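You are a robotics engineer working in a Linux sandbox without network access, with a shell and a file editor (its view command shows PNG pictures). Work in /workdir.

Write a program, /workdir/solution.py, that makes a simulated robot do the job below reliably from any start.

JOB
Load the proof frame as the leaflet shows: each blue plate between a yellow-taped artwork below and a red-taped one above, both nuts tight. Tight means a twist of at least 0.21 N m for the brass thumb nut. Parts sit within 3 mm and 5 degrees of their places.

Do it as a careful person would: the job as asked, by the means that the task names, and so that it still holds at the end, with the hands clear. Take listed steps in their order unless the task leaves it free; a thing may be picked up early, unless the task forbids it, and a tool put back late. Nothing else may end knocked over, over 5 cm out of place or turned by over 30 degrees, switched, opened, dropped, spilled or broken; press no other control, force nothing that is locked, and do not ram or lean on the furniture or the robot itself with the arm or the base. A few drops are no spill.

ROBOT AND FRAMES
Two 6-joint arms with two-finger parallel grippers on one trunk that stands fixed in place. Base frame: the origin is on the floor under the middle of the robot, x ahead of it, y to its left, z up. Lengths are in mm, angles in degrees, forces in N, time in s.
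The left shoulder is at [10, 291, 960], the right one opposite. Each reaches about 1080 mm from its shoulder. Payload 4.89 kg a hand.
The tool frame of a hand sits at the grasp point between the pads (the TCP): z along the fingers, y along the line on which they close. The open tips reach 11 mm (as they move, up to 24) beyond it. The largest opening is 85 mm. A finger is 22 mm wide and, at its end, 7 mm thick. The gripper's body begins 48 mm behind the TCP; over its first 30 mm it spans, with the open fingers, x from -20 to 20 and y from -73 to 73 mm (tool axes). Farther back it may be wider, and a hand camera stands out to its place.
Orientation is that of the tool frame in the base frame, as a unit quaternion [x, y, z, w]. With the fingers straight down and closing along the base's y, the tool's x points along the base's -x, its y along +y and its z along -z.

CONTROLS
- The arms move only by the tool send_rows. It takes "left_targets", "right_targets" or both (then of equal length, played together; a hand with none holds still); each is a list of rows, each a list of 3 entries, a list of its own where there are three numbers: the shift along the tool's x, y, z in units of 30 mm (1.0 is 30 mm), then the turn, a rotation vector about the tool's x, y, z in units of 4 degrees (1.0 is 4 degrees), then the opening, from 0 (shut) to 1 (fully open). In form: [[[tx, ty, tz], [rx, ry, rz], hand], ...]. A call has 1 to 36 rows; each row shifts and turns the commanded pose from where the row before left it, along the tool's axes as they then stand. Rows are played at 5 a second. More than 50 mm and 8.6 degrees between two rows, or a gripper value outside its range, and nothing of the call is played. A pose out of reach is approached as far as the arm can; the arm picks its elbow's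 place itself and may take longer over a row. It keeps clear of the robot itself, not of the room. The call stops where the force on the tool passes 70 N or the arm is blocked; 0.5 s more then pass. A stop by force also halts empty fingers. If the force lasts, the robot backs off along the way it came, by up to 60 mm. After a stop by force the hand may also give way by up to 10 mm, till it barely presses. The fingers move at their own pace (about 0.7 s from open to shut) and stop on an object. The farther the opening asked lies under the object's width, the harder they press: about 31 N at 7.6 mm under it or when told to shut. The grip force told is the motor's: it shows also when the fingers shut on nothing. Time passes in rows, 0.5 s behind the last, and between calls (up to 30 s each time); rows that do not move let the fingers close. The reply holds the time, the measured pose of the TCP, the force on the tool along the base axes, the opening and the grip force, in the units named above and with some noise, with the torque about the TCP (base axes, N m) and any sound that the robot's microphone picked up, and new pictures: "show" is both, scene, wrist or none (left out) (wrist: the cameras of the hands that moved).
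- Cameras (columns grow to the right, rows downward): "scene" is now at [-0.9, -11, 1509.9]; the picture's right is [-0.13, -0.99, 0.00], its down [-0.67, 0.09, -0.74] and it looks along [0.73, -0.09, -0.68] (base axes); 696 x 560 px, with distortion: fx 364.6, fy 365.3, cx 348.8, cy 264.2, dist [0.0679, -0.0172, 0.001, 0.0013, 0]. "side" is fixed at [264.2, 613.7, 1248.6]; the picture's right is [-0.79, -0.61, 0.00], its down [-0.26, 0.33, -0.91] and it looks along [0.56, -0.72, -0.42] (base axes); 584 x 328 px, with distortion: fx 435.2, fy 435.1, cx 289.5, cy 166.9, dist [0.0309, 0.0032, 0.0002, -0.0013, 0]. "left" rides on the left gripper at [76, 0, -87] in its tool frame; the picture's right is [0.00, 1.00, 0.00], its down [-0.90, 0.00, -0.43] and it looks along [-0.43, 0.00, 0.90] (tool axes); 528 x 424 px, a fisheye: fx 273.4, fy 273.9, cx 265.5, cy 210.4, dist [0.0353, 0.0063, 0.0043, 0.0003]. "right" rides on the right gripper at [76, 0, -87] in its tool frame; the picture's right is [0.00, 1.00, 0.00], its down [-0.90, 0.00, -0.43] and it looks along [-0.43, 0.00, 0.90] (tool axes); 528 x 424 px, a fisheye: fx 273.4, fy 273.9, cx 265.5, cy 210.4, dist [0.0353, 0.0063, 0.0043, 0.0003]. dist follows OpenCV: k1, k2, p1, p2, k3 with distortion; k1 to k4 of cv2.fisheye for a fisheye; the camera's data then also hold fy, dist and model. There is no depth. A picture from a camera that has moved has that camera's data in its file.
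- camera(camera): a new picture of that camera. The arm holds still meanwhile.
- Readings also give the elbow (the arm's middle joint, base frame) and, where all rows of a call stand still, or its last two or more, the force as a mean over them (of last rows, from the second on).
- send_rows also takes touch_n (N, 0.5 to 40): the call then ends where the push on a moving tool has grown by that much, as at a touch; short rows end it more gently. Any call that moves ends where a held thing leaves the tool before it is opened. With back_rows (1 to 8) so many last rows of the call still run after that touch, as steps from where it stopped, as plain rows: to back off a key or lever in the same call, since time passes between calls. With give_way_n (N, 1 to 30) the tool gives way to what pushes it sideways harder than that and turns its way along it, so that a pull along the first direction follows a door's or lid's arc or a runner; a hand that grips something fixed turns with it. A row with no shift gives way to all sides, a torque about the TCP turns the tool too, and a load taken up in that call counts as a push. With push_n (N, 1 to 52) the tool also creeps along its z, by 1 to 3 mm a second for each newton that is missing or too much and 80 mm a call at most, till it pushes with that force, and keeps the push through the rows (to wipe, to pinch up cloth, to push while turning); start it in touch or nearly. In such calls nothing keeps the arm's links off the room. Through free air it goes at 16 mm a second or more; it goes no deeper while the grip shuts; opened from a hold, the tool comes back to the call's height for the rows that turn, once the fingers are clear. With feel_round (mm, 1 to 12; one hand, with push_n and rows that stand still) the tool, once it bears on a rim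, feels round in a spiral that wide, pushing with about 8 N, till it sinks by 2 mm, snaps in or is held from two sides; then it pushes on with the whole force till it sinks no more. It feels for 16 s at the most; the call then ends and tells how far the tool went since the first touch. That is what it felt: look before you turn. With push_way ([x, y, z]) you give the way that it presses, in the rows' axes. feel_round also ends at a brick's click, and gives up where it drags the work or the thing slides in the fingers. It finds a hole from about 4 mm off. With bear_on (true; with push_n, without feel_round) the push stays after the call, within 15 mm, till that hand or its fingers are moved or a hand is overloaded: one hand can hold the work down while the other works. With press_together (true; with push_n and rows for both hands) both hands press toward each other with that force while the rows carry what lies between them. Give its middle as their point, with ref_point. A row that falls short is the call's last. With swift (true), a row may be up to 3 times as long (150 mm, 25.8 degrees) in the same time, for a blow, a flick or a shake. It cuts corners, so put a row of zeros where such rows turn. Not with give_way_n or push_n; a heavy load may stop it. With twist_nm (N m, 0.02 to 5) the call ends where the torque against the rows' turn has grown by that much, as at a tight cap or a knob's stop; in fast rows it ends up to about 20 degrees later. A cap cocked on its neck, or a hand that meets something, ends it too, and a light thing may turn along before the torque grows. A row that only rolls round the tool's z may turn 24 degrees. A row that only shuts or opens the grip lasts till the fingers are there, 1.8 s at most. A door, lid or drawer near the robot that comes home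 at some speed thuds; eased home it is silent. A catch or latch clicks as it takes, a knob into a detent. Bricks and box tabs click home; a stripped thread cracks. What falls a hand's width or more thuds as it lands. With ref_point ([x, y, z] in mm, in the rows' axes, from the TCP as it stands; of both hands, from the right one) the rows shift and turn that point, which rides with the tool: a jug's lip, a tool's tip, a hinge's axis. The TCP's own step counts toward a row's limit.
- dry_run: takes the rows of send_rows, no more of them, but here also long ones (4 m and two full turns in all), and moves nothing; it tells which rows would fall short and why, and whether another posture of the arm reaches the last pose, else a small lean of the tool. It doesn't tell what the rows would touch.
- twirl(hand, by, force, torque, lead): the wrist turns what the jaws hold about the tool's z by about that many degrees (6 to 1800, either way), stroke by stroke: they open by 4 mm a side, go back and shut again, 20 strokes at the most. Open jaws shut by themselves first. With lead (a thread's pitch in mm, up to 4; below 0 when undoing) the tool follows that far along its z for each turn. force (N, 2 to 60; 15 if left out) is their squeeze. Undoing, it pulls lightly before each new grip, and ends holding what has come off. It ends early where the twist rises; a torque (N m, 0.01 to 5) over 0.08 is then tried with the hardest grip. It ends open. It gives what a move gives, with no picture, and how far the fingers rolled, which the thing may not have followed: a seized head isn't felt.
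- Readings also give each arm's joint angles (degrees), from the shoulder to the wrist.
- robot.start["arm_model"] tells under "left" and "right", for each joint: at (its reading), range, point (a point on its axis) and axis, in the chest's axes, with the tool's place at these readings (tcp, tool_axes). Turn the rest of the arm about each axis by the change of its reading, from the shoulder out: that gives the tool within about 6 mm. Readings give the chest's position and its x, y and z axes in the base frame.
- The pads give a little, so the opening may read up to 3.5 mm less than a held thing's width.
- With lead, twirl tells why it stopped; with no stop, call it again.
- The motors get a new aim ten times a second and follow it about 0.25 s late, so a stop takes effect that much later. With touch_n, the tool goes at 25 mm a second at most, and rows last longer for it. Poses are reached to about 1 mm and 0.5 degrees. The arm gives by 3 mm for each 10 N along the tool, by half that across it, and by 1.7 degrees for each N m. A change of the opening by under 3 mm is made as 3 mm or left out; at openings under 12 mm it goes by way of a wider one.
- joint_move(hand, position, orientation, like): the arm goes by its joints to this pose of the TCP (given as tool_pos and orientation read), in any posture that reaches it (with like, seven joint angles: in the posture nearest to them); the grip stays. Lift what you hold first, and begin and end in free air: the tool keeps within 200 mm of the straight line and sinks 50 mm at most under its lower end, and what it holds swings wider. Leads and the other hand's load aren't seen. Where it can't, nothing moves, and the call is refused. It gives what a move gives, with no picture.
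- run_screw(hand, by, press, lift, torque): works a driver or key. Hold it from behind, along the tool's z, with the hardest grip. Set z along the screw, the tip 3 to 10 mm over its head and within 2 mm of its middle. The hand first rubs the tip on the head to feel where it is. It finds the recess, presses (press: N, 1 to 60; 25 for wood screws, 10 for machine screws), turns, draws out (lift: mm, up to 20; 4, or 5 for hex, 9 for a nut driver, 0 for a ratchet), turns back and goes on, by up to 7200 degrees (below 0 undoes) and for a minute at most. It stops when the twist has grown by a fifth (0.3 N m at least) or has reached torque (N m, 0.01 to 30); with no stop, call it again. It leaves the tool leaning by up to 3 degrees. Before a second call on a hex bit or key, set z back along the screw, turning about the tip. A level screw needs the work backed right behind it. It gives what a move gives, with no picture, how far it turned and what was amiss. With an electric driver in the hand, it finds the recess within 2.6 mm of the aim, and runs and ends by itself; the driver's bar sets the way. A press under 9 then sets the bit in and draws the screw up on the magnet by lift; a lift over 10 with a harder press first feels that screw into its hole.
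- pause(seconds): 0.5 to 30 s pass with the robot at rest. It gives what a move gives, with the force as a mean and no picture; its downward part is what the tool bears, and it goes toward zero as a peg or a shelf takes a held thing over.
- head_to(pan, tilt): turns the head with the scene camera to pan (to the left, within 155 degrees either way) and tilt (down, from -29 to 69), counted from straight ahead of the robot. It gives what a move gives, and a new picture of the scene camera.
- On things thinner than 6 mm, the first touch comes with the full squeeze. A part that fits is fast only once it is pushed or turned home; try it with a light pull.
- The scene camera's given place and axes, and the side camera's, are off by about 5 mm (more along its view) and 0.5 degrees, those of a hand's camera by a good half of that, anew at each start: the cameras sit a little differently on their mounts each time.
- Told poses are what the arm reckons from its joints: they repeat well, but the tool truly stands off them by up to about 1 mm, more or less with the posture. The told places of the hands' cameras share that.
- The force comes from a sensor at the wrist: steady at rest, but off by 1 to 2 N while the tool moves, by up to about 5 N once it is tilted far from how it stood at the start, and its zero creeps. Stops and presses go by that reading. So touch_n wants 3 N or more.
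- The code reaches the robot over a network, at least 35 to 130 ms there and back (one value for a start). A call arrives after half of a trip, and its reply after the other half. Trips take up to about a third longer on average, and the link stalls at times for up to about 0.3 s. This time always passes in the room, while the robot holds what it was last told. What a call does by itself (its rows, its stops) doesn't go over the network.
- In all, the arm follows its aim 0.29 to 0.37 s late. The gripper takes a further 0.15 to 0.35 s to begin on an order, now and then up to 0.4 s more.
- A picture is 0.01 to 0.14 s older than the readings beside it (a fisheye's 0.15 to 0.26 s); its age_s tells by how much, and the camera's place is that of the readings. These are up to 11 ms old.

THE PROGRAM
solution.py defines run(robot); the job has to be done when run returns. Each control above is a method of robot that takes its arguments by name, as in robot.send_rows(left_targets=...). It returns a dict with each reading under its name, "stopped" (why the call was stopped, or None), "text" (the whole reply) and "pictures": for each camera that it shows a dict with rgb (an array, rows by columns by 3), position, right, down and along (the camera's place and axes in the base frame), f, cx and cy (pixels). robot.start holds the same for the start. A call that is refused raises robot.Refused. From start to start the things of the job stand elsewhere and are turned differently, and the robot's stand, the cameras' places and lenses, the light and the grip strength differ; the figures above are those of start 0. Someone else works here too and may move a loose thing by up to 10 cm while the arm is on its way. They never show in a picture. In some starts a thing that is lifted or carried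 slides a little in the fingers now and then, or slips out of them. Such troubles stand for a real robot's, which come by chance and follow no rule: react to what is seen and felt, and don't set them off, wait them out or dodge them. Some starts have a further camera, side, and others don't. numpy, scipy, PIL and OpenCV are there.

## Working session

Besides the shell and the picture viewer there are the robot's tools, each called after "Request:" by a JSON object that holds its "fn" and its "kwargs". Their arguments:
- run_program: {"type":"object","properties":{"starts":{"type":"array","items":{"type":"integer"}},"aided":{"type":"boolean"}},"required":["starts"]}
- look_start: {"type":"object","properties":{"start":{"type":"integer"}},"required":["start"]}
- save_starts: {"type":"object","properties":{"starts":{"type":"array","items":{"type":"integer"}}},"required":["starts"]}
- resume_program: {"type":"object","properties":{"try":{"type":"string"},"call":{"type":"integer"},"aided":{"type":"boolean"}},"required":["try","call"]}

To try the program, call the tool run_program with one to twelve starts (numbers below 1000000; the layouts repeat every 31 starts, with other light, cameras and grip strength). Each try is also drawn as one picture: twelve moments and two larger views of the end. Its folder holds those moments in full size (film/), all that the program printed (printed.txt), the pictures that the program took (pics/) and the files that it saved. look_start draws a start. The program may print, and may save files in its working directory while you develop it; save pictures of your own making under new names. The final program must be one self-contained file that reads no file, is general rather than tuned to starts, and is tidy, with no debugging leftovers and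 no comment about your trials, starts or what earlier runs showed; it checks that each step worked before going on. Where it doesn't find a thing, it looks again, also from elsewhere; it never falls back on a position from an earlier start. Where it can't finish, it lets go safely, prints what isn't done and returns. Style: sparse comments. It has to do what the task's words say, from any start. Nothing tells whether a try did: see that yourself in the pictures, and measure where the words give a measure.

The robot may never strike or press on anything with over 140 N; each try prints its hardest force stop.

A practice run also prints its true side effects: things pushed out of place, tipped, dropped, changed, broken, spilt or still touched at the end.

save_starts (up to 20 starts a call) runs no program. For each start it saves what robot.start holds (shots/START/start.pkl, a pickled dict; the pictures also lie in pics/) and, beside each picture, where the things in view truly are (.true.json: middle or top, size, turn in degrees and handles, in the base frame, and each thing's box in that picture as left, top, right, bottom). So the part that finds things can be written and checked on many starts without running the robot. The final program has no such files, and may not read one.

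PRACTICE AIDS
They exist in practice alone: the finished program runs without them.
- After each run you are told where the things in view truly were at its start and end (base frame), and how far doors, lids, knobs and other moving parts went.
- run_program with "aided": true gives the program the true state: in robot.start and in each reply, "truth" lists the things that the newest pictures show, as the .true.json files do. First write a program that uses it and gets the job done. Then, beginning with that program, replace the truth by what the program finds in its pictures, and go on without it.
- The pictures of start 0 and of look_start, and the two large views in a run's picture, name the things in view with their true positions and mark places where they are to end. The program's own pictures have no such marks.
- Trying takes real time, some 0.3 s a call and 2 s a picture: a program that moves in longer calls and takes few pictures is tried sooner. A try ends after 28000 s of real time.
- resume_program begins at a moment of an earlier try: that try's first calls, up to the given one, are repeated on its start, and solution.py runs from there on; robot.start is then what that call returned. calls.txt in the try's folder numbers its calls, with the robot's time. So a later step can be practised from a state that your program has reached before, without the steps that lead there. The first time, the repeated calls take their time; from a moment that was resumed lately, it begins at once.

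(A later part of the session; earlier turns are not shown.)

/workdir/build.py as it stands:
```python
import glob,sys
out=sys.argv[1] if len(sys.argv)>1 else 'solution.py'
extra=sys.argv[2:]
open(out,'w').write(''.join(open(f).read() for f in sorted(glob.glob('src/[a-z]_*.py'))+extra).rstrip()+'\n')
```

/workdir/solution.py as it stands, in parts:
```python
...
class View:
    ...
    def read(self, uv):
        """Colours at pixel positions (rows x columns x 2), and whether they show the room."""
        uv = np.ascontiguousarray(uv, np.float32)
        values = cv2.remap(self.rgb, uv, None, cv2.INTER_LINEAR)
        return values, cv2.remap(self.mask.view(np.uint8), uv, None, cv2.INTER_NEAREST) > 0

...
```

```bash
cd /workdir && sed -n 301,600p src/g_job.py; cat dbg.py
```

```text
        arm.play([at(end, opening) for opening in openings], openings)
        if thing.kind in LAYERS and arm.opening < width - 3:
            self.fail(grasp.tool, f'the grip missed the {NAME[thing.kind]}')

    def stand_up(self, thing, grasp):
        """Closes the jaws toward the low edge of a leaning part."""
        foot = thing.T[:3, 1] * (1, 1, 0) * -np.sign(thing.T[2, 1]) * SIZE[thing.kind][1] / 2
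        shares = np.repeat(np.linspace(0, 1, 8), 3)
        self.arm.play([shifted(self.arm.aim, s * foot) for s in shares], grasp.opening + shares * (16 - grasp.opening))

    def approach(self, thing, seat):
        """Looks at a thing, and slides it if need be, till there is a grasp for it. None if there is no way."""
        looked_with = None
        for _ in range(25):
            plan = self.plan(thing, seat)
            if looked_with and not plan:
                break
            if plan and plan.hand == looked_with:
                if isinstance(plan, Grasp):
                    return plan
                self.push(thing, plan)
            self.inspect(thing, plan)
            looked_with = self.arm.hand
        return None

    def take(self, thing, grasp):
        """Grips a thing and lifts it."""
        arm, width = self.use(grasp.hand), grip_width(thing.kind, grasp.hold)
        self.travel(raised(grasp.tool, CLEAR_LIFT), grasp.opening)
        self.loose.remove(thing)
        self.margin = MARGIN
        lowest = apply(grasp.tool, gripper_points(round(width)))[:, 2].min()
        if lowest < arm.level + 1.5 and grasp.tool[0, 3] > self.front:
            self.pinch_off_bench(thing, grasp)
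        else:
            self.descend(grasp.tool)
        if by_faces(thing.kind, grasp.hold):
            self.stand_up(thing, grasp)
        arm.grip(0, 5)
        if not arm.grips(width):
            self.fail(grasp.tool, f'the grip missed the {NAME[thing.kind]}')
        # The jaws centre the thing; along them it stays where it was.
        slip = (inverse(grasp.tool) @ arm.T)[:3, 3] * [1, 0, 1]
        arm.held, arm.hold = thing, grasp.hold @ pose(slip)
        self.follow(raised(arm.aim, 15), touch_n=12)
        self.follow(raised(arm.aim, 15), rest=2)
        self.check_hold()

    def check_hold(self):
        """Measures how the held thing lies in the fingers. Returns the picture."""
        arm, kind = self.arm, self.arm.held.kind
        if not arm.keeps_hold():
            raise Trouble(f'the {NAME[kind]} slipped out')
        view = arm.look()
        if kind in LAYERS and arm.holds_flat():
            T, share = max((refit([view], kind, arm.carried(), reaches) for reaches in ((8, 4, 2), (30, 16, 8, 4, 2))),
                           key=lambda f: f[1])
            if share > .55:
                arm.hold = inverse(T) @ arm.T
        return view

    def release(self):
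        arm = self.arm
        thing, thing.T = arm.held, arm.carried()
        arm.grip(arm.opening + 10, 5)
        arm.held = None
        self.loose.append(thing)
        self.follow(raised(arm.aim, 65), rest=2)

    def set_aside(self, seat):
        arm = self.arm
        grasp = self.to_rest(arm.held, seat, hands=[arm.hand], holding=True)
        if not grasp:
            raise Trouble(f'there is no room for the {NAME[arm.held.kind]}')
        thing = arm.held
        tool = grasp.goal @ (arm.hold if thing.kind in ROUND else tipped(thing.kind, arm.hold[None], grasp.goal)[0])
        self.travel(raised(tool, CLEAR_LIFT))
        arm.feel(raised(tool, -20 if arm.hold[2, 2] > .3 and thing.kind in LAYERS else -10), 4, 2)
        if by_faces(thing.kind, arm.hold):
            across = (grasp.goal - tool)[:3, 3] @ grasp.goal[:3, 1] * grasp.goal[:3, 1]
            shares = np.repeat(np.linspace(0, 1, 8), 2)
            arm.play([shifted(arm.aim, s * (across + 12 * UP)) for s in shares], 16 + 60 * shares)
        self.release()
        thing.T = grasp.goal

    def insert(self, seat, grasp):
        """Lowers the held thing into its seat. False if it does not go in."""
        arm, kind = self.arm, self.arm.held.kind
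        seat = inverse(self.base.T) @ grasp.goal

        def goal():
            return self.base.T @ seat @ arm.hold

        def height():
            return (arm.T - goal())[2, 3]

        self.travel(raised(goal(), CLEAR_LIFT))
        for spiral in (3.5, 6, 10):
            if not self.check_base([self.check_hold()]):
                self.find_base()
                self.travel(raised(goal(), CLEAR_LIFT))
            if not self.to_seat(arm.held, seat, hands=[arm.hand], holding=True):
                return False
            self.follow(raised(goal(), 29), rest=2)
            arm.feel(raised(goal(), -3), 4.5, 2)
            if height() > (ENGAGED[kind] if kind in LAYERS else 2):
                arm.press(9, feel_round=spiral)
            if height() < ENGAGED[kind] and arm.keeps_hold():
                return True
            self.follow(raised(arm.aim, CLEAR_LIFT - height()))
            self.follow(raised(goal(), CLEAR_LIFT), rest=2)
        return False

    def lies_right(self, thing, seat):
        """Whether a part that has just been let go is seen in its seat."""
        T = self.base.T @ seat
        if thing.kind == 'pin':
            mouth = raised(T, 16)
            return is_filled(self.arm.look(), mouth) or any(
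                is_filled(self.look_from(mouth[:3, 3] + 90 * UP, yaw, most_lean=30), mouth) for yaw in (0, -60, 60))
        if thing.kind == 'lid':
            view = self.look_from(T[:3, 3] + (-50, 0, 155))
            T, share = fit([view], T, OUTLINE['lid'], (0, 1, 2, 4, 5))
        else:
            T, share = refit([self.arm.look()], thing.kind, T)
        error = inverse(self.base.T @ seat) @ T
        if share > .5:
            thing.T = T
        ends = apply(error, [(x * SIZE[thing.kind][0], 0, 0) for x in (-.43, .43)])
        return share > .5 and norm(error[:2, 3]) < 2.5 and ends[:, 2].max() < 5.5

    def open_seats(self, kind):
        filled = [seat for other, seat in self.seated if other == kind]
        return [seat for seat in SEATS[kind] if all(apart(seat, other) > 1 for other in filled)]

    def bring(self, kind):
        """Brings one part to its seat, or a step nearer to it."""
        seats = self.open_seats(kind)
        if len(self.known(kind)) < len(seats):
            self.sweep(kind)
        end = max if self.arm.hand == 'left' else min
        strays = [thing for thing in self.known(kind) if not self.in_holder(thing)]
        thing = end(strays or self.known(kind), key=lambda thing: thing.T[1, 3])
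        seat = end(seats, key=lambda seat: (self.base.T @ seat)[1, 3])
        self.wanted, self.last_seen = thing, thing.T[:3, 3]
        for _ in range(3):
            grasp = self.approach(thing, seat)
            if grasp:
                break
            thing = self.in_the_way(thing, seat)
            seat = self.open_seats(thing.kind)[0]
        else:
            raise Trouble(f'there is no way to get at the {NAME[kind]}')
        self.take(thing, grasp)
        grasp = thing.kind == kind and self.to_seat(thing, seat, hands=[self.arm.hand], holding=True)
        if not (grasp and self.insert(seat, grasp)):
            self.set_aside(seat)
            return
        self.release()
        if not self.lies_right(thing, seat):
            raise Trouble(f'the {NAME[kind]} is not in its seat')
        self.loose.remove(thing)
        self.seated.append((kind, seat))
        self.failed.clear()

    def recover(self):
        """Frees the hand after a trouble and looks round afresh."""
        arm = self.arm
        if arm.keeps_hold():
            self.set_aside(self.open_seats(arm.held.kind)[0])
        else:
            if arm.held:
                self.last_seen = arm.T[:3, 3]
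            arm.held = None
            if arm.asked < arm.opening - 2 or arm.opening < 5:
                arm.grip(arm.opening + 10, 5)
        self.scan(self.look_from(np.r_[self.last_seen[:2] + (-40, 0), arm.level + 210], most_lean=10), self.stage)

    def attempt(self, step, *arguments):
        """Runs a step. After a trouble it puts things in order for the next attempt, and returns False."""
        for action in (functools.partial(step, *arguments), self.recover):
            try:
                action()
                return action != self.recover
            except (Trouble, self.robot.Refused) as trouble:
                print(f'Trying again: {trouble}')
        return False

    def load(self):
        for self.stage in SEATS:
            self.last_seen = self.base.T[:3, 3] - (100, 0, 0)
            patience = len(SEATS[self.stage]) + PATIENCE
            while self.open_seats(self.stage):
                if patience <= 0:
                    raise Trouble(f'a {NAME[self.stage]} would not go into its seat')
                patience -= 1 if self.attempt(self.bring, self.stage) else 2
        for _ in range(PATIENCE // 2):
            for seat in self.slack_nuts()[:1]:
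                self.attempt(self.tighten, seat)

    def slack_nuts(self):
        slack = [seat for seat in SEATS['nut'] if all(apart(seat, other) > 1 for other in self.tight)]
        return sorted(slack, key=lambda seat: apart(self.base.T @ seat, self.arm.T))

    def left_to_do(self):
        parts = [f'{len(self.open_seats(kind))} x {NAME[kind]}' for kind in SEATS if self.open_seats(kind)]
        return parts + [f'tightening {len(self.slack_nuts())} x thumb nut'] * bool(self.slack_nuts())

    def nut_home(self, seat):
        return self.base.T @ flat(*seat[:2, 3], NUT_HOME)

    def over_nut(self, seat):
        """The hand, and its most upright pose, for turning a nut that is home."""
        p = apply(self.nut_home(seat), (0, 0, 4.5 + tip_length(SIZE['nut'][1])))
        for lean in range(12):
            for hand in self.hands():
                back = (SHOULDER[hand] - p)[:2]
                T = nudge(hand_pose(p - 18 * UP, 0, lean * back / norm(back)), [0, 0, -18, 0, 0, 0])
                if spare_reach(hand, T, 20) > 3:
                    return hand, T
        raise Trouble('a stud is out of reach')

    def nut_gap(self, seat):
        """How far a nut is seen to stand above its home."""
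        self.travel(raised(self.over_nut(seat)[1], 50), 44)
        view = self.arm.look()
        self.check_base([view])
        T, share = fit([view], raised(self.nut_home(seat), 4), OUTLINE['nut'], (2,))
        if share < .25:
            raise Trouble('a thumb nut is not seen on its stud')
        return np.clip((T - self.nut_home(seat))[2, 3], 0, 8)

    def tighten(self, seat):
        """Runs a nut down and proves its twist."""
        arm = self.use(self.over_nut(seat)[0])
        gap = self.nut_gap(seat)
        home = self.over_nut(seat)[1]
        self.follow(raised(home, gap + 20), rest=1)
        self.descend(raised(home, gap))
        for _ in range(6):
            arm.command('twirl', hand=arm.hand, by=1080, lead=1.25, torque=.2)
            arm.asked = arm.opening
            T = raised(home, max((arm.T - home)[2, 3], 0))
            if (arm.stopped or (T - home)[2, 3] < 1) and self.wrench(T, PROOF_TWIST):
                self.wrench(T, LAST_TWIST)
                break
        else:
            raise Trouble('a thumb nut does not get tight')
        if self.nut_gap(seat) > 3:
            raise Trouble('a thumb nut has stuck above the lid')
        self.tight.append(seat)

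    def wrench(self, T, twist):
        """Turns a nut slowly with the hardest grip. True if it bore the twist."""
        arm = self.arm
        arm.move(nudge(T, [0, 0, 0, 0, 0, -20]), rest=1)
        unloaded = arm.moment
        arm.grip(0, 6)
        if not arm.grips(SIZE['nut'][1]):
            raise Trouble('a thumb nut is not on its stud')
        twist += np.clip((arm.moment - unloaded) @ T[:3, 2], -.1, .1)
        slipped = arm.play([nudge(arm.aim, [0, 0, 0, 0, 0, 2 * k]) for k in range(1, 36)], twist_nm=float(twist))
        arm.grip(44, 5)
        return not slipped

    def clear(self):
        """Lets go of whatever is held and takes the hands away."""
        arm = self.arm
        with contextlib.suppress(Trouble, self.robot.Refused):
            if arm.held:
                self.set_aside(self.open_seats(arm.held.kind)[0])
        with contextlib.suppress(Trouble, self.robot.Refused):
            if arm.held:
                arm.feel(raised(arm.aim, arm.level - 5 - arm.lowest(arm.aim)))
                self.release()
            self.travel(PARKED[arm.hand], 85)


def run(robot):
    job = Job(robot)
    try:
        job.survey()
        job.load()
    except (Trouble, robot.Refused) as trouble:
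        print(f'Stopped: {trouble}')
    job.clear()
    to_do = job.left_to_do()
    print('Not done: ' + ', '.join(to_do) if to_do else 'The frame is loaded and both nuts are tight.')


import time as _time, traceback as _tb, pickle as _pk
np.set_printoptions(precision=1, suppress=True, linewidth=200)
_LOG = []
_N = {'calls': 0, 'pics': 0, 'clock': 0}
def log(*a):
    line = f"[{_N['calls']} p{_N['pics']} {_N['clock']:.0f}s] " + ' '.join(str(x) for x in a)
    open('log.txt', 'a').write(line + '\n')
def _p(T): return f"{T[:3,3]} y{yaw_of(T):.1f} t{tilt_of(T):.1f}"
def _t(T):
    y, l = yaw_and_lean(T); return f"{T[:3,3]} y{y:.0f} l{l}"
class _Robot:
    def __init__(s, r): s.r = r; s.start = r.start; s.Refused = r.Refused
    def __getattr__(s, name):
        def call(**kw):
            rep = getattr(s.r, name)(**kw); _N['calls'] += 1; _N['clock'] = rep.get('clock', _N['clock'])
            _N['pics'] += len(rep.get('pictures') or {})
            if rep.get('pictures'): _N['truth'] = rep.get('truth')
            opts = {k: v for k, v in kw.items() if 'targets' not in k and k != 'push_way'}
            if rep.get('stopped') or name == 'twirl':
                h = kw.get('hand') or ('left' if 'left_targets' in kw else 'right')
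                log('   ', name, opts, rep[h + '_tool_pos'], 'F', rep[h + '_force'], 'op', rep[h + '_opening'], str(rep.get('stopped'))[:110], rep.get('fingers rolled', ''))
            extra = [l for l in rep.get('text', '').split('\n') if any(w in l.lower() for w in ('sound', 'heard', 'thud', 'short', 'reach'))]
            if extra: log('    TEXT', extra)
            return rep
        return call
def _wrap(cls, name, after=None, before=None):
    f = getattr(cls, name)
    def g(self, *a, **k):
        if before: log(before(self, *a, **k))
        r = f(self, *a, **k)
        if after:
            s = after(self, r, *a, **k)
            if s: log(s)
        return r
    setattr(cls, name, g)
_refit = refit
_QUIET = [0]
def refit(views, kind, T, reaches=(8, 4, 2)):
    r = _refit(views, kind, T, reaches)
    if not _QUIET[0]:
        d = inverse(T) @ r[0]; log('  refit', kind, _p(r[0]), 'd', d[:3, 3], turn_vector(d[:3, :3]), round(r[1], 2))
    return r
_find = find
def find(view, kind, *a, **k):
    _QUIET[0] += 1; r = _find(view, kind, *a, **k); _QUIET[0] -= 1
    if r and (_N['calls'] > 45 or kind in ('base', 'lid', 'holder')): log('  find', kind, [f'{_p(T)} s{s:.2f}' for T, s in r])
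    return r
_wrap(Bench, 'calibrate', lambda s, r: f'calibrated {s.arm.hand} {s.arm.mount[:3,3]} base {_p(s.base.T)}')
_wrap(Bench, 'survey', lambda s, r: 'survey ' + '; '.join(f'{t.kind} {_p(t.T)}' for t in s.fixtures + s.loose if t.kind != 'pin'))
_wrap(Bench, 'check_base', lambda s, r, *v: f'  base {r} {_p(s.base.T)}')
_wrap(Bench, 'sweep', None, lambda s, *a: f'SWEEP {a}')
_wrap(Job, 'plan', lambda s, g, t, seat: 'NO PLAN' if not g else f'PUSH{"-DRAG" * bool(g.presses)} {t.kind} {_p(t.T)} -> {g.hand} {_t(g.tools[0])} goal {_p(g.goal)}' if isinstance(g, Push) else f'plan {t.kind} {_p(t.T)} -> {g.hand} c{g.cost:.0f} {_t(g.tool)} o{g.opening:.0f} hold{g.hold[:3,3]} goal {_p(g.goal)} end {_t(g.goal @ g.hold)}')
_wrap(Bench, 'look_round', lambda s, r, t: f'  look_round {t.kind} {r} {middle_of(t)} axis {t.T[:3,2]*10}')
_wrap(Bench, 'count_pins', lambda s, r: f'  count_pins {len(s.known("pin"))}')
_locate = locate
def locate(*a):
    r = _locate(*a); log('  locate', a[1], _p(r[0]), round(r[1], 2)); return r
_likeliest = likeliest
def likeliest(*a):
    r = _likeliest(*a); log('  likeliest', a[1], [(g[0].round().tolist(), g[1].round(1).tolist()) for g in r]); return r
_wrap(Job, 'take', lambda s, r, t, seat: f'  took {t.kind} op {s.arm.opening} hold {s.arm.hold[:3,3]}')
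_wrap(Job, 'set_aside', None, lambda s, *a: 'SET ASIDE')
_wrap(Job, 'recover', None, lambda s, *a: 'RECOVER')
def _ins(s, r, seat, g):
    if not s.arm.held: return
    e = inverse(g.goal) @ s.arm.carried(); return f'  insert {r} err {e[:3,3]} {turn_vector(e[:3,:3])}'
_wrap(Job, 'insert', _ins)
_wrap(Job, 'lies_right', lambda s, r, t, seat: f'  lies_right {t.kind} {r} {(inverse(s.base.T @ seat) @ t.T)[:3,3]}')
_wrap(Job, 'wrench', lambda s, r, T, tw: f'  wrench {tw} {r} z {s.arm.T[2,3]:.1f}')
_wrap(Job, 'nut_gap', lambda s, r, seat: f'  nut gap {r:.1f}')
def _lk(s, v):
    with open('views.pkl', 'ab') as f: _pk.dump((_N['pics'], s.hand, s.T, s.mount, s.opening, s.held and s.held.kind, s.hold), f)
_wrap(Arm, 'look', _lk)
def _save(s, step, *a):
    th = lambda t: (t.kind, t.T)
    st = dict(call=_N['calls'], hand=s.arm.hand, arms={h: (a.mount, a.level, a.asked) for h, a in s.arms.items()}, base=s.base.T, fixtures=[th(t) for t in s.fixtures],
              loose=[th(t) for t in s.loose], seated=s.seated, tight=s.tight, wall=s.wall, front=s.front, looks=[(h, v.tool) for h, v in s.lookouts])
    with open('states.pkl', 'ab') as f: _pk.dump(st, f)
    return f'== {step.__name__} {a[0] if isinstance(a[0], str) else a[0][:3, 3]}'
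_wrap(Job, 'attempt', None, _save)
def _restore(robot, folder, call):
    with open(f'/workdir/{folder}/states.pkl', 'rb') as f:
        st = _pk.load(f)
        while st['call'] != call: st = _pk.load(f)
    robot.start['pictures'] = {h: robot.r.camera(camera=h)['pictures'][h] for h in HANDS}
    j = Job(robot); _N['calls'] = call + 2; _N['pics'] = 2
    for h, a in j.arms.items(): a.mount, a.level, a.asked = st['arms'][h]
    j.arm = j.arms[st['hand']]; j.base = Thing('base', st['base'])
    j.fixtures, j.loose = ([Thing(*t) for t in st[k]] for k in ('fixtures', 'loose'))
    j.holder = [t for t in j.fixtures if t.kind == 'holder'][0]
    j.seated, j.tight, j.wall, j.front = st['seated'], st['tight'], st['wall'], st['front']
    import types
    j.lookouts = [(h, types.SimpleNamespace(tool=T)) for h, T in st.get('looks', [])]
    j.last_seen = j.base.T[:3, 3]
    return j
_T = Trouble.__init__
def _ti(self, *a): log('TROUBLE', *a); _T(self, *a)
Trouble.__init__ = _ti
_run = run
def run(robot):
    t0 = _time.time()
    try: _run(_Robot(robot))
    except Exception: log(_tb.format_exc()); raise
    finally: log('end', round(_time.time() - t0), 'cpu', round(_time.process_time()))
```

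```bash
cd /workdir && python build.py solution.py dbg.py && python -c "import ast;ast.parse(open('solution.py').read())"
```

```text
(no output)
```

Request:
{"fn": "run_program", "kwargs": {"starts": [126,128,132,137,135,139,124,125,127,129,130,131]}}

```text
start 126: the program ran to its end; ended at 964 s after 352 calls; force stops 0; side effects: none; picture: runs/062_start126/film.png
truly, at the start (base frame, mm): proof frame base middle [834.0, -142.0, 771.0], turned -91.0 degrees; yellow-taped lower artwork middle [689.0, 252.0, 755.0], turned -97.0 degrees; red-taped upper artwork middle [924.0, 215.0, 755.0], turned -88.0 degrees; small blue test plate middle [822.0, 218.0, 754.0], turned -96.0 degrees; register pin middle [700.0, 77.0, 757.0], turned -90.0 degrees; register pin middle [700.0, 32.0, 757.0], turned -90.0 degrees; yellow-taped lower artwork middle [891.0, -434.0, 755.0], turned -90.0 degrees; red-taped upper artwork middle [809.0, -457.0, 755.0], turned -90.0 degrees; small blue test plate middle [695.0, -455.0, 754.0], turned -92.0 degrees; register pin middle [700.0, -13.0, 757.0], turned -90.0 degrees; register pin middle [700.0, -58.0, 757.0], turned -90.0 degrees; orange light meter middle [735.0, -112.0, 750.0], turned 49.0 degrees; clear pressure lid middle [940.0, -100.0, 758.0], turned -90.0 degrees; brass thumb nut middle [668.0, -158.0, 747.0], turned 167.0 degrees; brass thumb nut middle [735.0, -201.0, 747.0], turned -79.0 degrees
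truly, at the end (base frame, mm): proof frame base middle [834.0, -142.0, 771.0], turned -91.0 degrees; yellow-taped lower artwork middle [836.0, -47.0, 770.0], turned -91.0 degrees; red-taped upper artwork middle [835.0, -46.0, 774.0], turned -91.0 degrees; small blue test plate middle [835.0, -47.0, 772.0], turned -91.0 degrees; register pin middle [852.0, 14.0, 770.0], turned -166.0 degrees; register pin middle [850.0, -108.0, 770.0], turned -46.0 degrees; yellow-taped lower artwork middle [832.0, -237.0, 770.0], turned -91.0 degrees; red-taped upper artwork middle [833.0, -237.0, 774.0], turned -91.0 degrees; small blue test plate middle [833.0, -236.0, 772.0], turned -91.0 degrees; register pin middle [849.0, -176.0, 770.0], turned -136.0 degrees; register pin middle [847.0, -298.0, 770.0], turned -38.0 degrees; orange light meter middle [834.0, -142.0, 763.0], turned 137.0 degrees; clear pressure lid middle [834.0, -142.0, 780.0], turned -91.0 degrees; brass thumb nut middle [837.0, 40.0, 792.0], turned 152.0 degrees; brass thumb nut middle [831.0, -324.0, 792.0], turned -93.0 degrees
The frame is loaded and both nuts are tight.

start 128: the program ran to its end; ended at 1076 s after 390 calls; force stops 0; side effects: none; picture: runs/062_start128/film.png
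truly, at the start (base frame, mm): proof frame base middle [814.0, -143.0, 771.0], turned -85.0 degrees; yellow-taped lower artwork middle [709.0, 174.0, 755.0], turned -90.0 degrees; red-taped upper artwork middle [1005.0, 149.0, 741.0], turned -105.0 degrees; small blue test plate middle [792.0, 202.0, 754.0], turned -93.0 degrees; register pin middle [700.0, 27.0, 757.0], turned -90.0 degrees; register pin middle [700.0, -18.0, 757.0], turned -90.0 degrees; yellow-taped lower artwork middle [905.0, -485.0, 755.0], turned -90.0 degrees; red-taped upper artwork middle [790.0, -505.0, 755.0], turned -88.0 degrees; small blue test plate middle [683.0, -499.0, 754.0], turned -89.0 degrees; register pin middle [700.0, -63.0, 757.0], turned -90.0 degrees; register pin middle [700.0, -108.0, 757.0], turned -90.0 degrees; orange light meter middle [665.0, -157.0, 750.0], turned -125.0 degrees; clear pressure lid middle [940.0, -150.0, 758.0], turned -90.0 degrees; brass thumb nut middle [664.0, -221.0, 747.0], turned -79.0 degrees; brass thumb nut middle [658.0, -302.0, 747.0], turned -96.0 degrees
truly, at the end (base frame, mm): proof frame base middle [814.0, -143.0, 771.0], turned -85.0 degrees; yellow-taped lower artwork middle [806.0, -48.0, 770.0], turned -85.0 degrees; red-taped upper artwork middle [807.0, -48.0, 774.0], turned -85.0 degrees; small blue test plate middle [807.0, -48.0, 772.0], turned -85.0 degrees; register pin middle [817.0, 14.0, 770.0], turned 4.0 degrees; register pin middle [827.0, -107.0, 770.0], turned -40.0 degrees; yellow-taped lower artwork middle [823.0, -237.0, 770.0], turned -85.0 degrees; red-taped upper artwork middle [823.0, -237.0, 774.0], turned -85.0 degrees; small blue test plate middle [823.0, -237.0, 772.0], turned -85.0 degrees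; register pin middle [833.0, -175.0, 770.0], turned -130.0 degrees; register pin middle [844.0, -297.0, 770.0], turned -10.0 degrees; orange light meter middle [815.0, -143.0, 763.0], turned 150.0 degrees; clear pressure lid middle [815.0, -142.0, 780.0], turned -85.0 degrees; brass thumb nut middle [799.0, 38.0, 792.0], turned -85.0 degrees; brass thumb nut middle [830.0, -324.0, 792.0], turned -106.0 degrees; red mesh tin middle [755.0, 690.0, 749.0], turned -90.0 degrees
Trying again: the left arm stopped in row 3 (left hand): the held thing left the tool; the commanded pose is now the measured one
Trying again: the right arm stopped in row 6 (right hand): the held thing left the tool; the commanded pose is now the measured one
The frame is loaded and both nuts are tight.

start 132: the program ran to its end; ended at 1201 s after 452 calls; force stops 0; side effects: none; picture: runs/062_start132/film.png
truly, at the start (base frame, mm): proof frame base middle [820.0, -142.0, 771.0], turned -92.0 degrees; yellow-taped lower artwork middle [695.0, 204.0, 755.0], turned -94.0 degrees; red-taped upper artwork middle [1017.0, 163.0, 741.0], turned -95.0 degrees; small blue test plate middle [829.0, 151.0, 754.0], turned -90.0 degrees; register pin middle [700.0, 27.0, 757.0], turned -90.0 degrees; register pin middle [700.0, -18.0, 757.0], turned -90.0 degrees; yellow-taped lower artwork middle [929.0, -501.0, 755.0], turned -87.0 degrees; red-taped upper artwork middle [813.0, -464.0, 755.0], turned -88.0 degrees; small blue test plate middle [696.0, -465.0, 754.0], turned -91.0 degrees; register pin middle [700.0, -63.0, 757.0], turned -90.0 degrees; register pin middle [700.0, -108.0, 757.0], turned -90.0 degrees; orange light meter middle [700.0, 72.0,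 750.0], turned -20.0 degrees; clear pressure lid middle [940.0, -150.0, 758.0], turned -90.0 degrees; brass thumb nut middle [681.0, -168.0, 747.0], turned 124.0 degrees; brass thumb nut middle [713.0, -360.0, 747.0], turned -24.0 degrees
truly, at the end (base frame, mm): proof frame base middle [820.0, -142.0, 771.0], turned -92.0 degrees; yellow-taped lower artwork middle [822.0, -46.0, 770.0], turned -92.0 degrees; red-taped upper artwork middle [823.0, -46.0, 774.0], turned -92.0 degrees; small blue test plate middle [823.0, -46.0, 772.0], turned -92.0 degrees; register pin middle [840.0, 14.0, 770.0], turned 3.0 degrees; register pin middle [837.0, -108.0, 770.0], turned -47.0 degrees; yellow-taped lower artwork middle [817.0, -237.0, 770.0], turned -92.0 degrees; red-taped upper artwork middle [817.0, -236.0, 774.0], turned -92.0 degrees; small blue test plate middle [817.0, -237.0, 772.0], turned -92.0 degrees; register pin middle [835.0, -176.0, 770.0], turned -137.0 degrees; register pin middle [831.0, -298.0, 770.0], turned -121.0 degrees; orange light meter middle [820.0, -142.0, 763.0], turned 68.0 degrees; clear pressure lid middle [820.0, -142.0, 780.0], turned -92.0 degrees; brass thumb nut middle [825.0, 40.0, 792.0], turned 110.0 degrees; brass thumb nut middle [814.0, -324.0, 792.0], turned -39.0 degrees; red mesh tin middle [755.0, 690.0, 749.0], turned -90.0 degrees
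Trying again: the right arm stopped in row 8 (right hand): the held thing left the tool; the commanded pose is now the measured one
The frame is loaded and both nuts are tight.

start 137: the program ran to its end; ended at 996 s after 362 calls; force stops 0; side effects: none; picture: runs/062_start137/film.png
truly, at the start (base frame, mm): proof frame base middle [823.0, -138.0, 771.0], turned -92.0 degrees; yellow-taped lower artwork middle [689.0, 206.0, 755.0], turned -89.0 degrees; red-taped upper artwork middle [893.0, 164.0, 755.0], turned -89.0 degrees; small blue test plate middle [811.0, 168.0, 754.0], turned -90.0 degrees; register pin middle [700.0, 27.0, 757.0], turned -90.0 degrees; register pin middle [700.0, -18.0, 757.0], turned -90.0 degrees; yellow-taped lower artwork middle [926.0, -503.0, 755.0], turned -92.0 degrees; red-taped upper artwork middle [821.0, -497.0, 755.0], turned -90.0 degrees; small blue test plate middle [691.0, -505.0, 754.0], turned -81.0 degrees; register pin middle [700.0, -63.0, 757.0], turned -90.0 degrees; register pin middle [700.0, -108.0, 757.0], turned -90.0 degrees; orange light meter middle [657.0, -237.0, 750.0], turned -58.0 degrees; clear pressure lid middle [940.0, -150.0, 758.0], turned -90.0 degrees; brass thumb nut middle [701.0, -163.0, 747.0], turned -46.0 degrees; brass thumb nut middle [726.0, -380.0, 747.0], turned -96.0 degrees
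truly, at the end (base frame, mm): proof frame base middle [823.0, -138.0, 771.0], turned -92.0 degrees; yellow-taped lower artwork middle [826.0, -43.0, 770.0], turned -92.0 degrees; red-taped upper artwork middle [826.0, -43.0, 774.0], turned -92.0 degrees; small blue test plate middle [826.0, -44.0, 772.0], turned -92.0 degrees; register pin middle [845.0, 17.0, 770.0], turned -167.0 degrees; register pin middle [840.0, -104.0, 770.0], turned -47.0 degrees; yellow-taped lower artwork middle [819.0, -233.0, 770.0], turned -92.0 degrees; red-taped upper artwork middle [819.0, -232.0, 774.0], turned -93.0 degrees; small blue test plate middle [819.0, -233.0, 772.0], turned -93.0 degrees; register pin middle [837.0, -172.0, 770.0], turned -137.0 degrees; register pin middle [832.0, -295.0, 770.0], turned -3.0 degrees; orange light meter middle [822.0, -138.0, 763.0], turned 30.0 degrees; clear pressure lid middle [823.0, -138.0, 780.0], turned -92.0 degrees; brass thumb nut middle [830.0, 44.0, 792.0], turned -63.0 degrees; brass thumb nut middle [815.0, -320.0, 792.0], turned -109.0 degrees; red mesh tin middle [755.0, 690.0, 749.0], turned -90.0 degrees
Trying again: the grip missed the thumb nut
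The frame is loaded and both nuts are tight.

start 135: the program ran to its end; ended at 1039 s after 368 calls; force stops 0; side effects: none; picture: runs/062_start135/film.png
truly, at the start (base frame, mm): proof frame base middle [821.0, -279.0, 771.0], turned -94.0 degrees; yellow-taped lower artwork middle [745.0, 67.0, 755.0], turned -88.0 degrees; red-taped upper artwork middle [991.0, 59.0, 741.0], turned -92.0 degrees; small blue test plate middle [820.0, 70.0, 754.0], turned -88.0 degrees; register pin middle [700.0, -73.0, 757.0], turned -90.0 degrees; register pin middle [700.0, -118.0, 757.0], turned -90.0 degrees; yellow-taped lower artwork middle [976.0, -563.0, 741.0], turned -90.0 degrees; red-taped upper artwork middle [860.0, -600.0, 755.0], turned -91.0 degrees; small blue test plate middle [673.0, -561.0, 754.0], turned -101.0 degrees; register pin middle [700.0, -163.0, 757.0], turned -90.0 degrees; register pin middle [700.0, -208.0, 757.0], turned -90.0 degrees; orange light meter middle [647.0, -332.0, 750.0], turned -5.0 degrees; clear pressure lid middle [940.0, -250.0, 758.0], turned -90.0 degrees; brass thumb nut middle [712.0, -330.0, 747.0], turned -94.0 degrees; brass thumb nut middle [668.0, -412.0, 747.0], turned 158.0 degrees
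truly, at the end (base frame, mm): proof frame base middle [821.0, -279.0, 771.0], turned -94.0 degrees; yellow-taped lower artwork middle [829.0, -184.0, 770.0], turned -94.0 degrees; red-taped upper artwork middle [828.0, -184.0, 774.0], turned -95.0 degrees; small blue test plate middle [828.0, -185.0, 772.0], turned -94.0 degrees; register pin middle [849.0, -125.0, 770.0], turned -169.0 degrees; register pin middle [840.0, -246.0, 770.0], turned -49.0 degrees; yellow-taped lower artwork middle [814.0, -374.0, 770.0], turned -94.0 degrees; red-taped upper artwork middle [814.0, -374.0, 774.0], turned -94.0 degrees; small blue test plate middle [814.0, -374.0, 772.0], turned -94.0 degrees; register pin middle [835.0, -314.0, 770.0], turned -139.0 degrees; register pin middle [825.0, -436.0, 770.0], turned -19.0 degrees; orange light meter middle [821.0, -279.0, 763.0], turned 80.0 degrees; clear pressure lid middle [821.0, -279.0, 780.0], turned -94.0 degrees; brass thumb nut middle [835.0, -98.0, 792.0], turned -114.0 degrees; brass thumb nut middle [807.0, -461.0, 792.0], turned 141.0 degrees; red mesh tin middle [755.0, 590.0, 749.0], turned -90.0 degrees
The frame is loaded and both nuts are tight.

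start 139: the program ran to its end; ended at 1178 s after 406 calls; force stops 0; side effects: none; picture: runs/062_start139/film.png
truly, at the start (base frame, mm): proof frame base middle [816.0, -275.0, 771.0], turned 93.0 degrees; yellow-taped lower artwork middle [726.0, 70.0, 755.0], turned -87.0 degrees; red-taped upper artwork middle [1001.0, 101.0, 741.0], turned -93.0 degrees; small blue test plate middle [818.0, 69.0, 754.0], turned -92.0 degrees; register pin middle [700.0, -73.0, 757.0], turned -90.0 degrees; register pin middle [700.0, -118.0, 757.0], turned -90.0 degrees; yellow-taped lower artwork middle [1023.0, -567.0, 741.0], turned -72.0 degrees; red-taped upper artwork middle [792.0, -569.0, 755.0], turned -93.0 degrees; small blue test plate middle [689.0, -573.0, 754.0], turned -87.0 degrees; register pin middle [700.0, -163.0, 757.0], turned -90.0 degrees; register pin middle [700.0, -208.0, 757.0], turned -90.0 degrees; orange light meter middle [669.0, -258.0, 750.0], turned -91.0 degrees; clear pressure lid middle [940.0, -250.0, 758.0], turned -90.0 degrees; brass thumb nut middle [687.0, -310.0, 747.0], turned -50.0 degrees; brass thumb nut middle [671.0, -373.0, 747.0], turned -72.0 degrees
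truly, at the end (base frame, mm): proof frame base middle [815.0, -275.0, 771.0], turned 93.0 degrees; yellow-taped lower artwork middle [810.0, -180.0, 770.0], turned 93.0 degrees; red-taped upper artwork middle [810.0, -180.0, 774.0], turned 93.0 degrees; small blue test plate middle [810.0, -180.0, 772.0], turned 93.0 degrees; register pin middle [791.0, -120.0, 770.0], turned -174.0 degrees; register pin middle [798.0, -242.0, 770.0], turned -133.0 degrees; yellow-taped lower artwork middle [820.0, -370.0, 770.0], turned 93.0 degrees; red-taped upper artwork middle [820.0, -370.0, 774.0], turned 93.0 degrees; small blue test plate middle [821.0, -371.0, 772.0], turned 93.0 degrees; register pin middle [801.0, -310.0, 770.0], turned -42.0 degrees; register pin middle [808.0, -432.0, 770.0], turned -162.0 degrees; orange light meter middle [816.0, -275.0, 763.0], turned -178.0 degrees; clear pressure lid middle [815.0, -276.0, 780.0], turned 93.0 degrees; brass thumb nut middle [805.0, -93.0, 792.0], turned -58.0 degrees; brass thumb nut middle [825.0, -457.0, 792.0], turned -84.0 degrees; red mesh tin middle [755.0, 590.0, 749.0], turned -90.0 degrees
Trying again: the right arm stopped in row 3 (right hand): the held thing left the tool; the commanded pose is now the measured one
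The frame is loaded and both nuts are tight.

start 124: the program ran to its end; ended at 980 s after 347 calls; force stops 0; side effects: none; picture: runs/062_start124/film.png
truly, at the start (base frame, mm): proof frame base middle [812.0, -187.0, 771.0], turned -85.0 degrees; yellow-taped lower artwork middle [696.0, 200.0, 755.0], turned -92.0 degrees; red-taped upper artwork middle [925.0, 184.0, 755.0], turned -91.0 degrees; small blue test plate middle [812.0, 167.0, 754.0], turned -94.0 degrees; register pin middle [700.0, 27.0, 757.0], turned -90.0 degrees; register pin middle [700.0, -18.0, 757.0], turned -90.0 degrees; yellow-taped lower artwork middle [908.0, -485.0, 755.0], turned -89.0 degrees; red-taped upper artwork middle [821.0, -502.0, 755.0], turned -88.0 degrees; small blue test plate middle [723.0, -485.0, 754.0], turned -90.0 degrees; register pin middle [700.0, -63.0, 757.0], turned -90.0 degrees; register pin middle [700.0, -108.0, 757.0], turned -90.0 degrees; orange light meter middle [658.0, -408.0, 750.0], turned -165.0 degrees; clear pressure lid middle [940.0, -150.0, 758.0], turned -90.0 degrees; brass thumb nut middle [680.0, -185.0, 747.0], turned 160.0 degrees; brass thumb nut middle [686.0, -337.0, 747.0], turned -113.0 degrees
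truly, at the end (base frame, mm): proof frame base middle [812.0, -187.0, 771.0], turned -85.0 degrees; yellow-taped lower artwork middle [803.0, -92.0, 770.0], turned -85.0 degrees; red-taped upper artwork middle [803.0, -92.0, 774.0], turned -85.0 degrees; small blue test plate middle [804.0, -93.0, 772.0], turned -85.0 degrees; register pin middle [814.0, -30.0, 770.0], turned -175.0 degrees; register pin middle [825.0, -152.0, 770.0], turned -40.0 degrees; yellow-taped lower artwork middle [821.0, -281.0, 770.0], turned -85.0 degrees; red-taped upper artwork middle [821.0, -282.0, 774.0], turned -85.0 degrees; small blue test plate middle [821.0, -281.0, 772.0], turned -85.0 degrees; register pin middle [831.0, -219.0, 770.0], turned -130.0 degrees; register pin middle [842.0, -341.0, 770.0], turned -175.0 degrees; orange light meter middle [812.0, -187.0, 763.0], turned 140.0 degrees; clear pressure lid middle [813.0, -186.0, 780.0], turned -85.0 degrees; brass thumb nut middle [795.0, -5.0, 792.0], turned 151.0 degrees; brass thumb nut middle [829.0, -368.0, 792.0], turned -120.0 degrees; red mesh tin middle [755.0, 690.0, 749.0], turned -90.0 degrees
The frame is loaded and both nuts are tight.

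start 125: the program ran to its end; ended at 264 s after 123 calls; force stops 0; side effects: none; picture: runs/062_start125/film.png
truly, at the start (base frame, mm): proof frame base middle [811.0, -115.0, 771.0], turned 88.0 degrees; yellow-taped lower artwork middle [672.0, 204.0, 755.0], turned -87.0 degrees; red-taped upper artwork middle [905.0, 185.0, 755.0], turned -90.0 degrees; small blue test plate middle [813.0, 206.0, 754.0], turned -90.0 degrees; register pin middle [700.0, 27.0, 757.0], turned -90.0 degrees; register pin middle [700.0, -18.0, 757.0], turned -90.0 degrees; yellow-taped lower artwork middle [894.0, -501.0, 755.0], turned -85.0 degrees; red-taped upper artwork middle [805.0, -485.0, 755.0], turned -90.0 degrees; small blue test plate middle [725.0, -466.0, 754.0], turned -92.0 degrees; register pin middle [700.0, -63.0, 757.0], turned -90.0 degrees; register pin middle [700.0, -108.0, 757.0], turned -90.0 degrees; orange light meter middle [649.0, -81.0, 750.0], turned -91.0 degrees; clear pressure lid middle [940.0, -150.0, 758.0], turned -90.0 degrees; brass thumb nut middle [674.0, -280.0, 747.0], turned -61.0 degrees; brass thumb nut middle [708.0, -357.0, 747.0], turned -88.0 degrees
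truly, at the end (base frame, mm): proof frame base middle [811.0, -115.0, 771.0], turned 88.0 degrees; yellow-taped lower artwork middle [672.0, 204.0, 755.0], turned -87.0 degrees; red-taped upper artwork middle [905.0, 185.0, 755.0], turned -90.0 degrees; small blue test plate middle [813.0, 206.0, 754.0], turned -90.0 degrees; register pin middle [700.0, 27.0, 757.0], turned -90.0 degrees; register pin middle [700.0, -18.0, 757.0], turned -90.0 degrees; yellow-taped lower artwork middle [894.0, -501.0, 755.0], turned -85.0 degrees; red-taped upper artwork middle [805.0, -485.0, 755.0], turned -90.0 degrees; small blue test plate middle [725.0, -466.0, 754.0], turned -92.0 degrees; register pin middle [700.0, -63.0, 757.0], turned -90.0 degrees; register pin middle [700.0, -108.0, 757.0], turned -90.0 degrees; orange light meter middle [811.0, -114.0, 763.0], turned -3.0 degrees; clear pressure lid middle [940.0, -150.0, 758.0], turned -90.0 degrees; brass thumb nut middle [674.0, -280.0, 747.0], turned -61.0 degrees; brass thumb nut middle [708.0, -357.0, 747.0], turned -88.0 degrees; red mesh tin middle [755.0, 690.0, 749.0], turned -90.0 degrees
Trying again: the holder of the pins is not where it was
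Trying again: the holder of the pins is not where it was
Trying again: the holder of the pins is not where it was
Trying again: the holder of the pins is not where it was
Trying again: the holder of the pins is not where it was
Trying again: the holder of the pins is not where it was
Trying again: the holder of the pins is not where it was
Trying again: the holder of the pins is not where it was
Trying again: the holder of the pins is not where it was
Trying again: the holder of the pins is not where it was
Trying again: the holder of the pins is not where it was
Trying again: the holder of the pins is not where it was
Trying again: the holder of the pins is not where it was
Trying again: the holder of the pins is not where it was
Trying again: the holder of the pins is not where it was
Trying again: the holder of the pins is not where it was
Trying again: the holder of the pins is not where it was
Stopped: a register pin would not go into its seat
Not done: 4 x register pin, 2 x yellow-taped artwork, 2 x blue plate, 2 x red-taped artwork, 1 x lid, 2 x thumb nut, tightening 2 x thumb nut

start 127: the program ran to its end; ended at 3095 s after 1254 calls; force stops 0; side effects: none; picture: runs/062_start127/film.png
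truly, at the start (base frame, mm): proof frame base middle [833.0, -79.0, 771.0], turned -93.0 degrees; yellow-taped lower artwork middle [695.0, 176.0, 753.0], turned -86.0 degrees; red-taped upper artwork middle [1019.0, 221.0, 741.0], turned -125.0 degrees; small blue test plate middle [805.0, 247.0, 754.0], turned -89.0 degrees; register pin middle [700.0, 77.0, 757.0], turned -90.0 degrees; register pin middle [700.0, 32.0, 757.0], turned -90.0 degrees; yellow-taped lower artwork middle [933.0, -449.0, 755.0], turned -81.0 degrees; red-taped upper artwork middle [824.0, -378.0, 753.0], turned -87.0 degrees; small blue test plate middle [666.0, -448.0, 754.0], turned -91.0 degrees; register pin middle [700.0, -13.0, 757.0], turned -90.0 degrees; register pin middle [700.0, -58.0, 757.0], turned -90.0 degrees; orange light meter middle [660.0, -17.0, 750.0], turned 157.0 degrees; clear pressure lid middle [940.0, -100.0, 758.0], turned -90.0 degrees; brass thumb nut middle [655.0, -86.0, 747.0], turned -79.0 degrees; brass thumb nut middle [673.0, -284.0, 747.0], turned 84.0 degrees
truly, at the end (base frame, mm): proof frame base middle [792.0, -47.0, 771.0], turned -110.0 degrees; yellow-taped lower artwork middle [824.0, 42.0, 770.0], turned -111.0 degrees; red-taped upper artwork middle [824.0, 42.0, 774.0], turned -111.0 degrees; small blue test plate middle [824.0, 42.0, 772.0], turned -111.0 degrees; register pin middle [861.0, 93.0, 770.0], turned 175.0 degrees; register pin middle [818.0, -21.0, 770.0], turned -66.0 degrees; yellow-taped lower artwork middle [759.0, -136.0, 770.0], turned -110.0 degrees; red-taped upper artwork middle [759.0, -136.0, 774.0], turned -110.0 degrees; small blue test plate middle [759.0, -136.0, 772.0], turned -110.0 degrees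; register pin middle [795.0, -84.0, 770.0], turned -154.0 degrees; register pin middle [752.0, -199.0, 770.0], turned 171.0 degrees; orange light meter middle [791.0, -47.0, 763.0], turned -134.0 degrees; clear pressure lid middle [694.0, 237.0, 758.0], turned -90.0 degrees; brass thumb nut middle [637.0, -84.0, 747.0], turned -79.0 degrees; brass thumb nut middle [673.0, -284.0, 747.0], turned 84.0 degrees
Trying again: the left arm stopped in row 4 (left hand): the held thing left the tool; the commanded pose is now the measured one
Trying again: the lid is not in its seat
Trying again: the right arm stopped in row 2 (right hand): the held thing left the tool; the commanded pose is now the measured one
Trying again: something is in the way of the fingers
Trying again: something is in the way of the fingers
Trying again: something is in the way of the fingers
Trying again: the right arm stopped in row 9 (right hand): the held thing left the tool; the commanded pose is now the measured one
Trying again: the lid is not in its seat
Stopped: a lid would not go into its seat
Not done: 1 x lid, 2 x thumb nut, tightening 2 x thumb nut

start 129: the program ran to its end; ended at 985 s after 351 calls; force stops 0; side effects: none; picture: runs/062_start129/film.png
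truly, at the start (base frame, mm): proof frame base middle [819.0, -193.0, 771.0], turned -94.0 degrees; yellow-taped lower artwork middle [698.0, 116.0, 755.0], turned -89.0 degrees; red-taped upper artwork middle [907.0, 118.0, 755.0], turned -88.0 degrees; small blue test plate middle [799.0, 120.0, 754.0], turned -93.0 degrees; register pin middle [700.0, -23.0, 757.0], turned -90.0 degrees; register pin middle [700.0, -68.0, 757.0], turned -90.0 degrees; yellow-taped lower artwork middle [909.0, -519.0, 755.0], turned -88.0 degrees; red-taped upper artwork middle [826.0, -516.0, 755.0], turned -86.0 degrees; small blue test plate middle [710.0, -522.0, 754.0], turned -89.0 degrees; register pin middle [700.0, -113.0, 757.0], turned -90.0 degrees; register pin middle [700.0, -158.0, 757.0], turned -90.0 degrees; orange light meter middle [696.0, -405.0, 750.0], turned 39.0 degrees; clear pressure lid middle [940.0, -200.0, 758.0], turned -90.0 degrees; brass thumb nut middle [689.0, -224.0, 747.0], turned -144.0 degrees; brass thumb nut middle [690.0, -317.0, 747.0], turned -166.0 degrees
truly, at the end (base frame, mm): proof frame base middle [819.0, -193.0, 771.0], turned -94.0 degrees; yellow-taped lower artwork middle [826.0, -99.0, 770.0], turned -94.0 degrees; red-taped upper artwork middle [826.0, -99.0, 774.0], turned -94.0 degrees; small blue test plate middle [826.0, -98.0, 772.0], turned -94.0 degrees; register pin middle [846.0, -38.0, 770.0], turned -169.0 degrees; register pin middle [838.0, -160.0, 770.0], turned -49.0 degrees; yellow-taped lower artwork middle [812.0, -288.0, 770.0], turned -94.0 degrees; red-taped upper artwork middle [813.0, -287.0, 774.0], turned -94.0 degrees; small blue test plate middle [813.0, -288.0, 772.0], turned -94.0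 degrees; register pin middle [833.0, -228.0, 770.0], turned -139.0 degrees; register pin middle [825.0, -350.0, 770.0], turned 176.0 degrees; orange light meter middle [819.0, -193.0, 763.0], turned 126.0 degrees; clear pressure lid middle [819.0, -193.0, 780.0], turned -94.0 degrees; brass thumb nut middle [832.0, -12.0, 792.0], turned -158.0 degrees; brass thumb nut middle [807.0, -375.0, 792.0], turned 178.0 degrees; red mesh tin middle [755.0, 640.0, 749.0], turned -90.0 degrees
The frame is loaded and both nuts are tight.

start 130: the program ran to its end; ended at 1008 s after 357 calls; force stops 0; side effects: none; picture: runs/062_start130/film.png
truly, at the start (base frame, mm): proof frame base middle [868.0, -230.0, 771.0], turned -91.0 degrees; yellow-taped lower artwork middle [744.0, 150.0, 755.0], turned -95.0 degrees; red-taped upper artwork middle [955.0, 135.0, 755.0], turned -90.0 degrees; small blue test plate middle [845.0, 75.0, 752.0], turned -95.0 degrees; register pin middle [750.0, -23.0, 757.0], turned -90.0 degrees; register pin middle [750.0, -68.0, 757.0], turned -90.0 degrees; yellow-taped lower artwork middle [955.0, -535.0, 755.0], turned -90.0 degrees; red-taped upper artwork middle [880.0, -555.0, 755.0], turned -92.0 degrees; small blue test plate middle [740.0, -551.0, 754.0], turned -92.0 degrees; register pin middle [750.0, -113.0, 757.0], turned -90.0 degrees; register pin middle [750.0, -158.0, 757.0], turned -90.0 degrees; orange light meter middle [769.0, -235.0, 750.0], turned -79.0 degrees; clear pressure lid middle [990.0, -200.0, 758.0], turned -90.0 degrees; brass thumb nut middle [772.0, -300.0, 747.0], turned 63.0 degrees; brass thumb nut middle [725.0, -380.0, 747.0], turned 154.0 degrees
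truly, at the end (base frame, mm): proof frame base middle [867.0, -230.0, 771.0], turned -91.0 degrees; yellow-taped lower artwork middle [869.0, -135.0, 770.0], turned -91.0 degrees; red-taped upper artwork middle [868.0, -136.0, 774.0], turned -91.0 degrees; small blue test plate middle [869.0, -135.0, 772.0], turned -91.0 degrees; register pin middle [885.0, -74.0, 770.0], turned -166.0 degrees; register pin middle [883.0, -196.0, 770.0], turned -46.0 degrees; yellow-taped lower artwork middle [866.0, -325.0, 770.0], turned -91.0 degrees; red-taped upper artwork middle [865.0, -326.0, 774.0], turned -91.0 degrees; small blue test plate middle [866.0, -325.0, 772.0], turned -91.0 degrees; register pin middle [883.0, -264.0, 770.0], turned -136.0 degrees; register pin middle [881.0, -386.0, 770.0], turned 15.0 degrees; orange light meter middle [868.0, -230.0, 763.0], turned 10.0 degrees; clear pressure lid middle [867.0, -229.0, 780.0], turned -91.0 degrees; brass thumb nut middle [870.0, -48.0, 792.0], turned 51.0 degrees; brass thumb nut middle [865.0, -412.0, 792.0], turned 141.0 degrees
The frame is loaded and both nuts are tight.

start 131: the program ran to its end; ended at 1049 s after 372 calls; force stops 0; side effects: none; picture: runs/062_start131/film.png
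truly, at the start (base frame, mm): proof frame base middle [814.0, -168.0, 771.0], turned -86.0 degrees; yellow-taped lower artwork middle [733.0, 172.0, 755.0], turned -90.0 degrees; red-taped upper artwork middle [959.0, 202.0, 751.0], turned -91.0 degrees; small blue test plate middle [805.0, 185.0, 754.0], turned -90.0 degrees; register pin middle [700.0, 27.0, 757.0], turned -90.0 degrees; register pin middle [700.0, -18.0, 757.0], turned -90.0 degrees; yellow-taped lower artwork middle [906.0, -469.0, 755.0], turned -93.0 degrees; red-taped upper artwork middle [805.0, -485.0, 755.0], turned -90.0 degrees; small blue test plate middle [727.0, -499.0, 754.0], turned -92.0 degrees; register pin middle [700.0, -63.0, 757.0], turned -90.0 degrees; register pin middle [700.0, -108.0, 757.0], turned -90.0 degrees; orange light meter middle [683.0, -338.0, 750.0], turned 155.0 degrees; clear pressure lid middle [940.0, -150.0, 758.0], turned -90.0 degrees; brass thumb nut middle [704.0, -245.0, 747.0], turned -107.0 degrees; brass thumb nut middle [707.0, -196.0, 747.0], turned -86.0 degrees
truly, at the end (base frame, mm): proof frame base middle [814.0, -168.0, 771.0], turned -86.0 degrees; yellow-taped lower artwork middle [807.0, -73.0, 770.0], turned -86.0 degrees; red-taped upper artwork middle [807.0, -74.0, 774.0], turned -86.0 degrees; small blue test plate middle [807.0, -74.0, 772.0], turned -86.0 degrees; register pin middle [818.0, -12.0, 770.0], turned -161.0 degrees; register pin middle [827.0, -133.0, 770.0], turned -41.0 degrees; yellow-taped lower artwork middle [821.0, -263.0, 770.0], turned -86.0 degrees; red-taped upper artwork middle [821.0, -264.0, 774.0], turned -86.0 degrees; small blue test plate middle [821.0, -263.0, 772.0], turned -86.0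 degrees; register pin middle [832.0, -201.0, 770.0], turned -131.0 degrees; register pin middle [841.0, -323.0, 770.0], turned -11.0 degrees; orange light meter middle [814.0, -168.0, 763.0], turned 69.0 degrees; clear pressure lid middle [814.0, -168.0, 780.0], turned -86.0 degrees; brass thumb nut middle [827.0, -350.0, 792.0], turned -159.0 degrees; brass thumb nut middle [800.0, 13.0, 792.0], turned -92.0 degrees; red mesh tin middle [755.0, 690.0, 749.0], turned -90.0 degrees
The frame is loaded and both nuts are tight.
```

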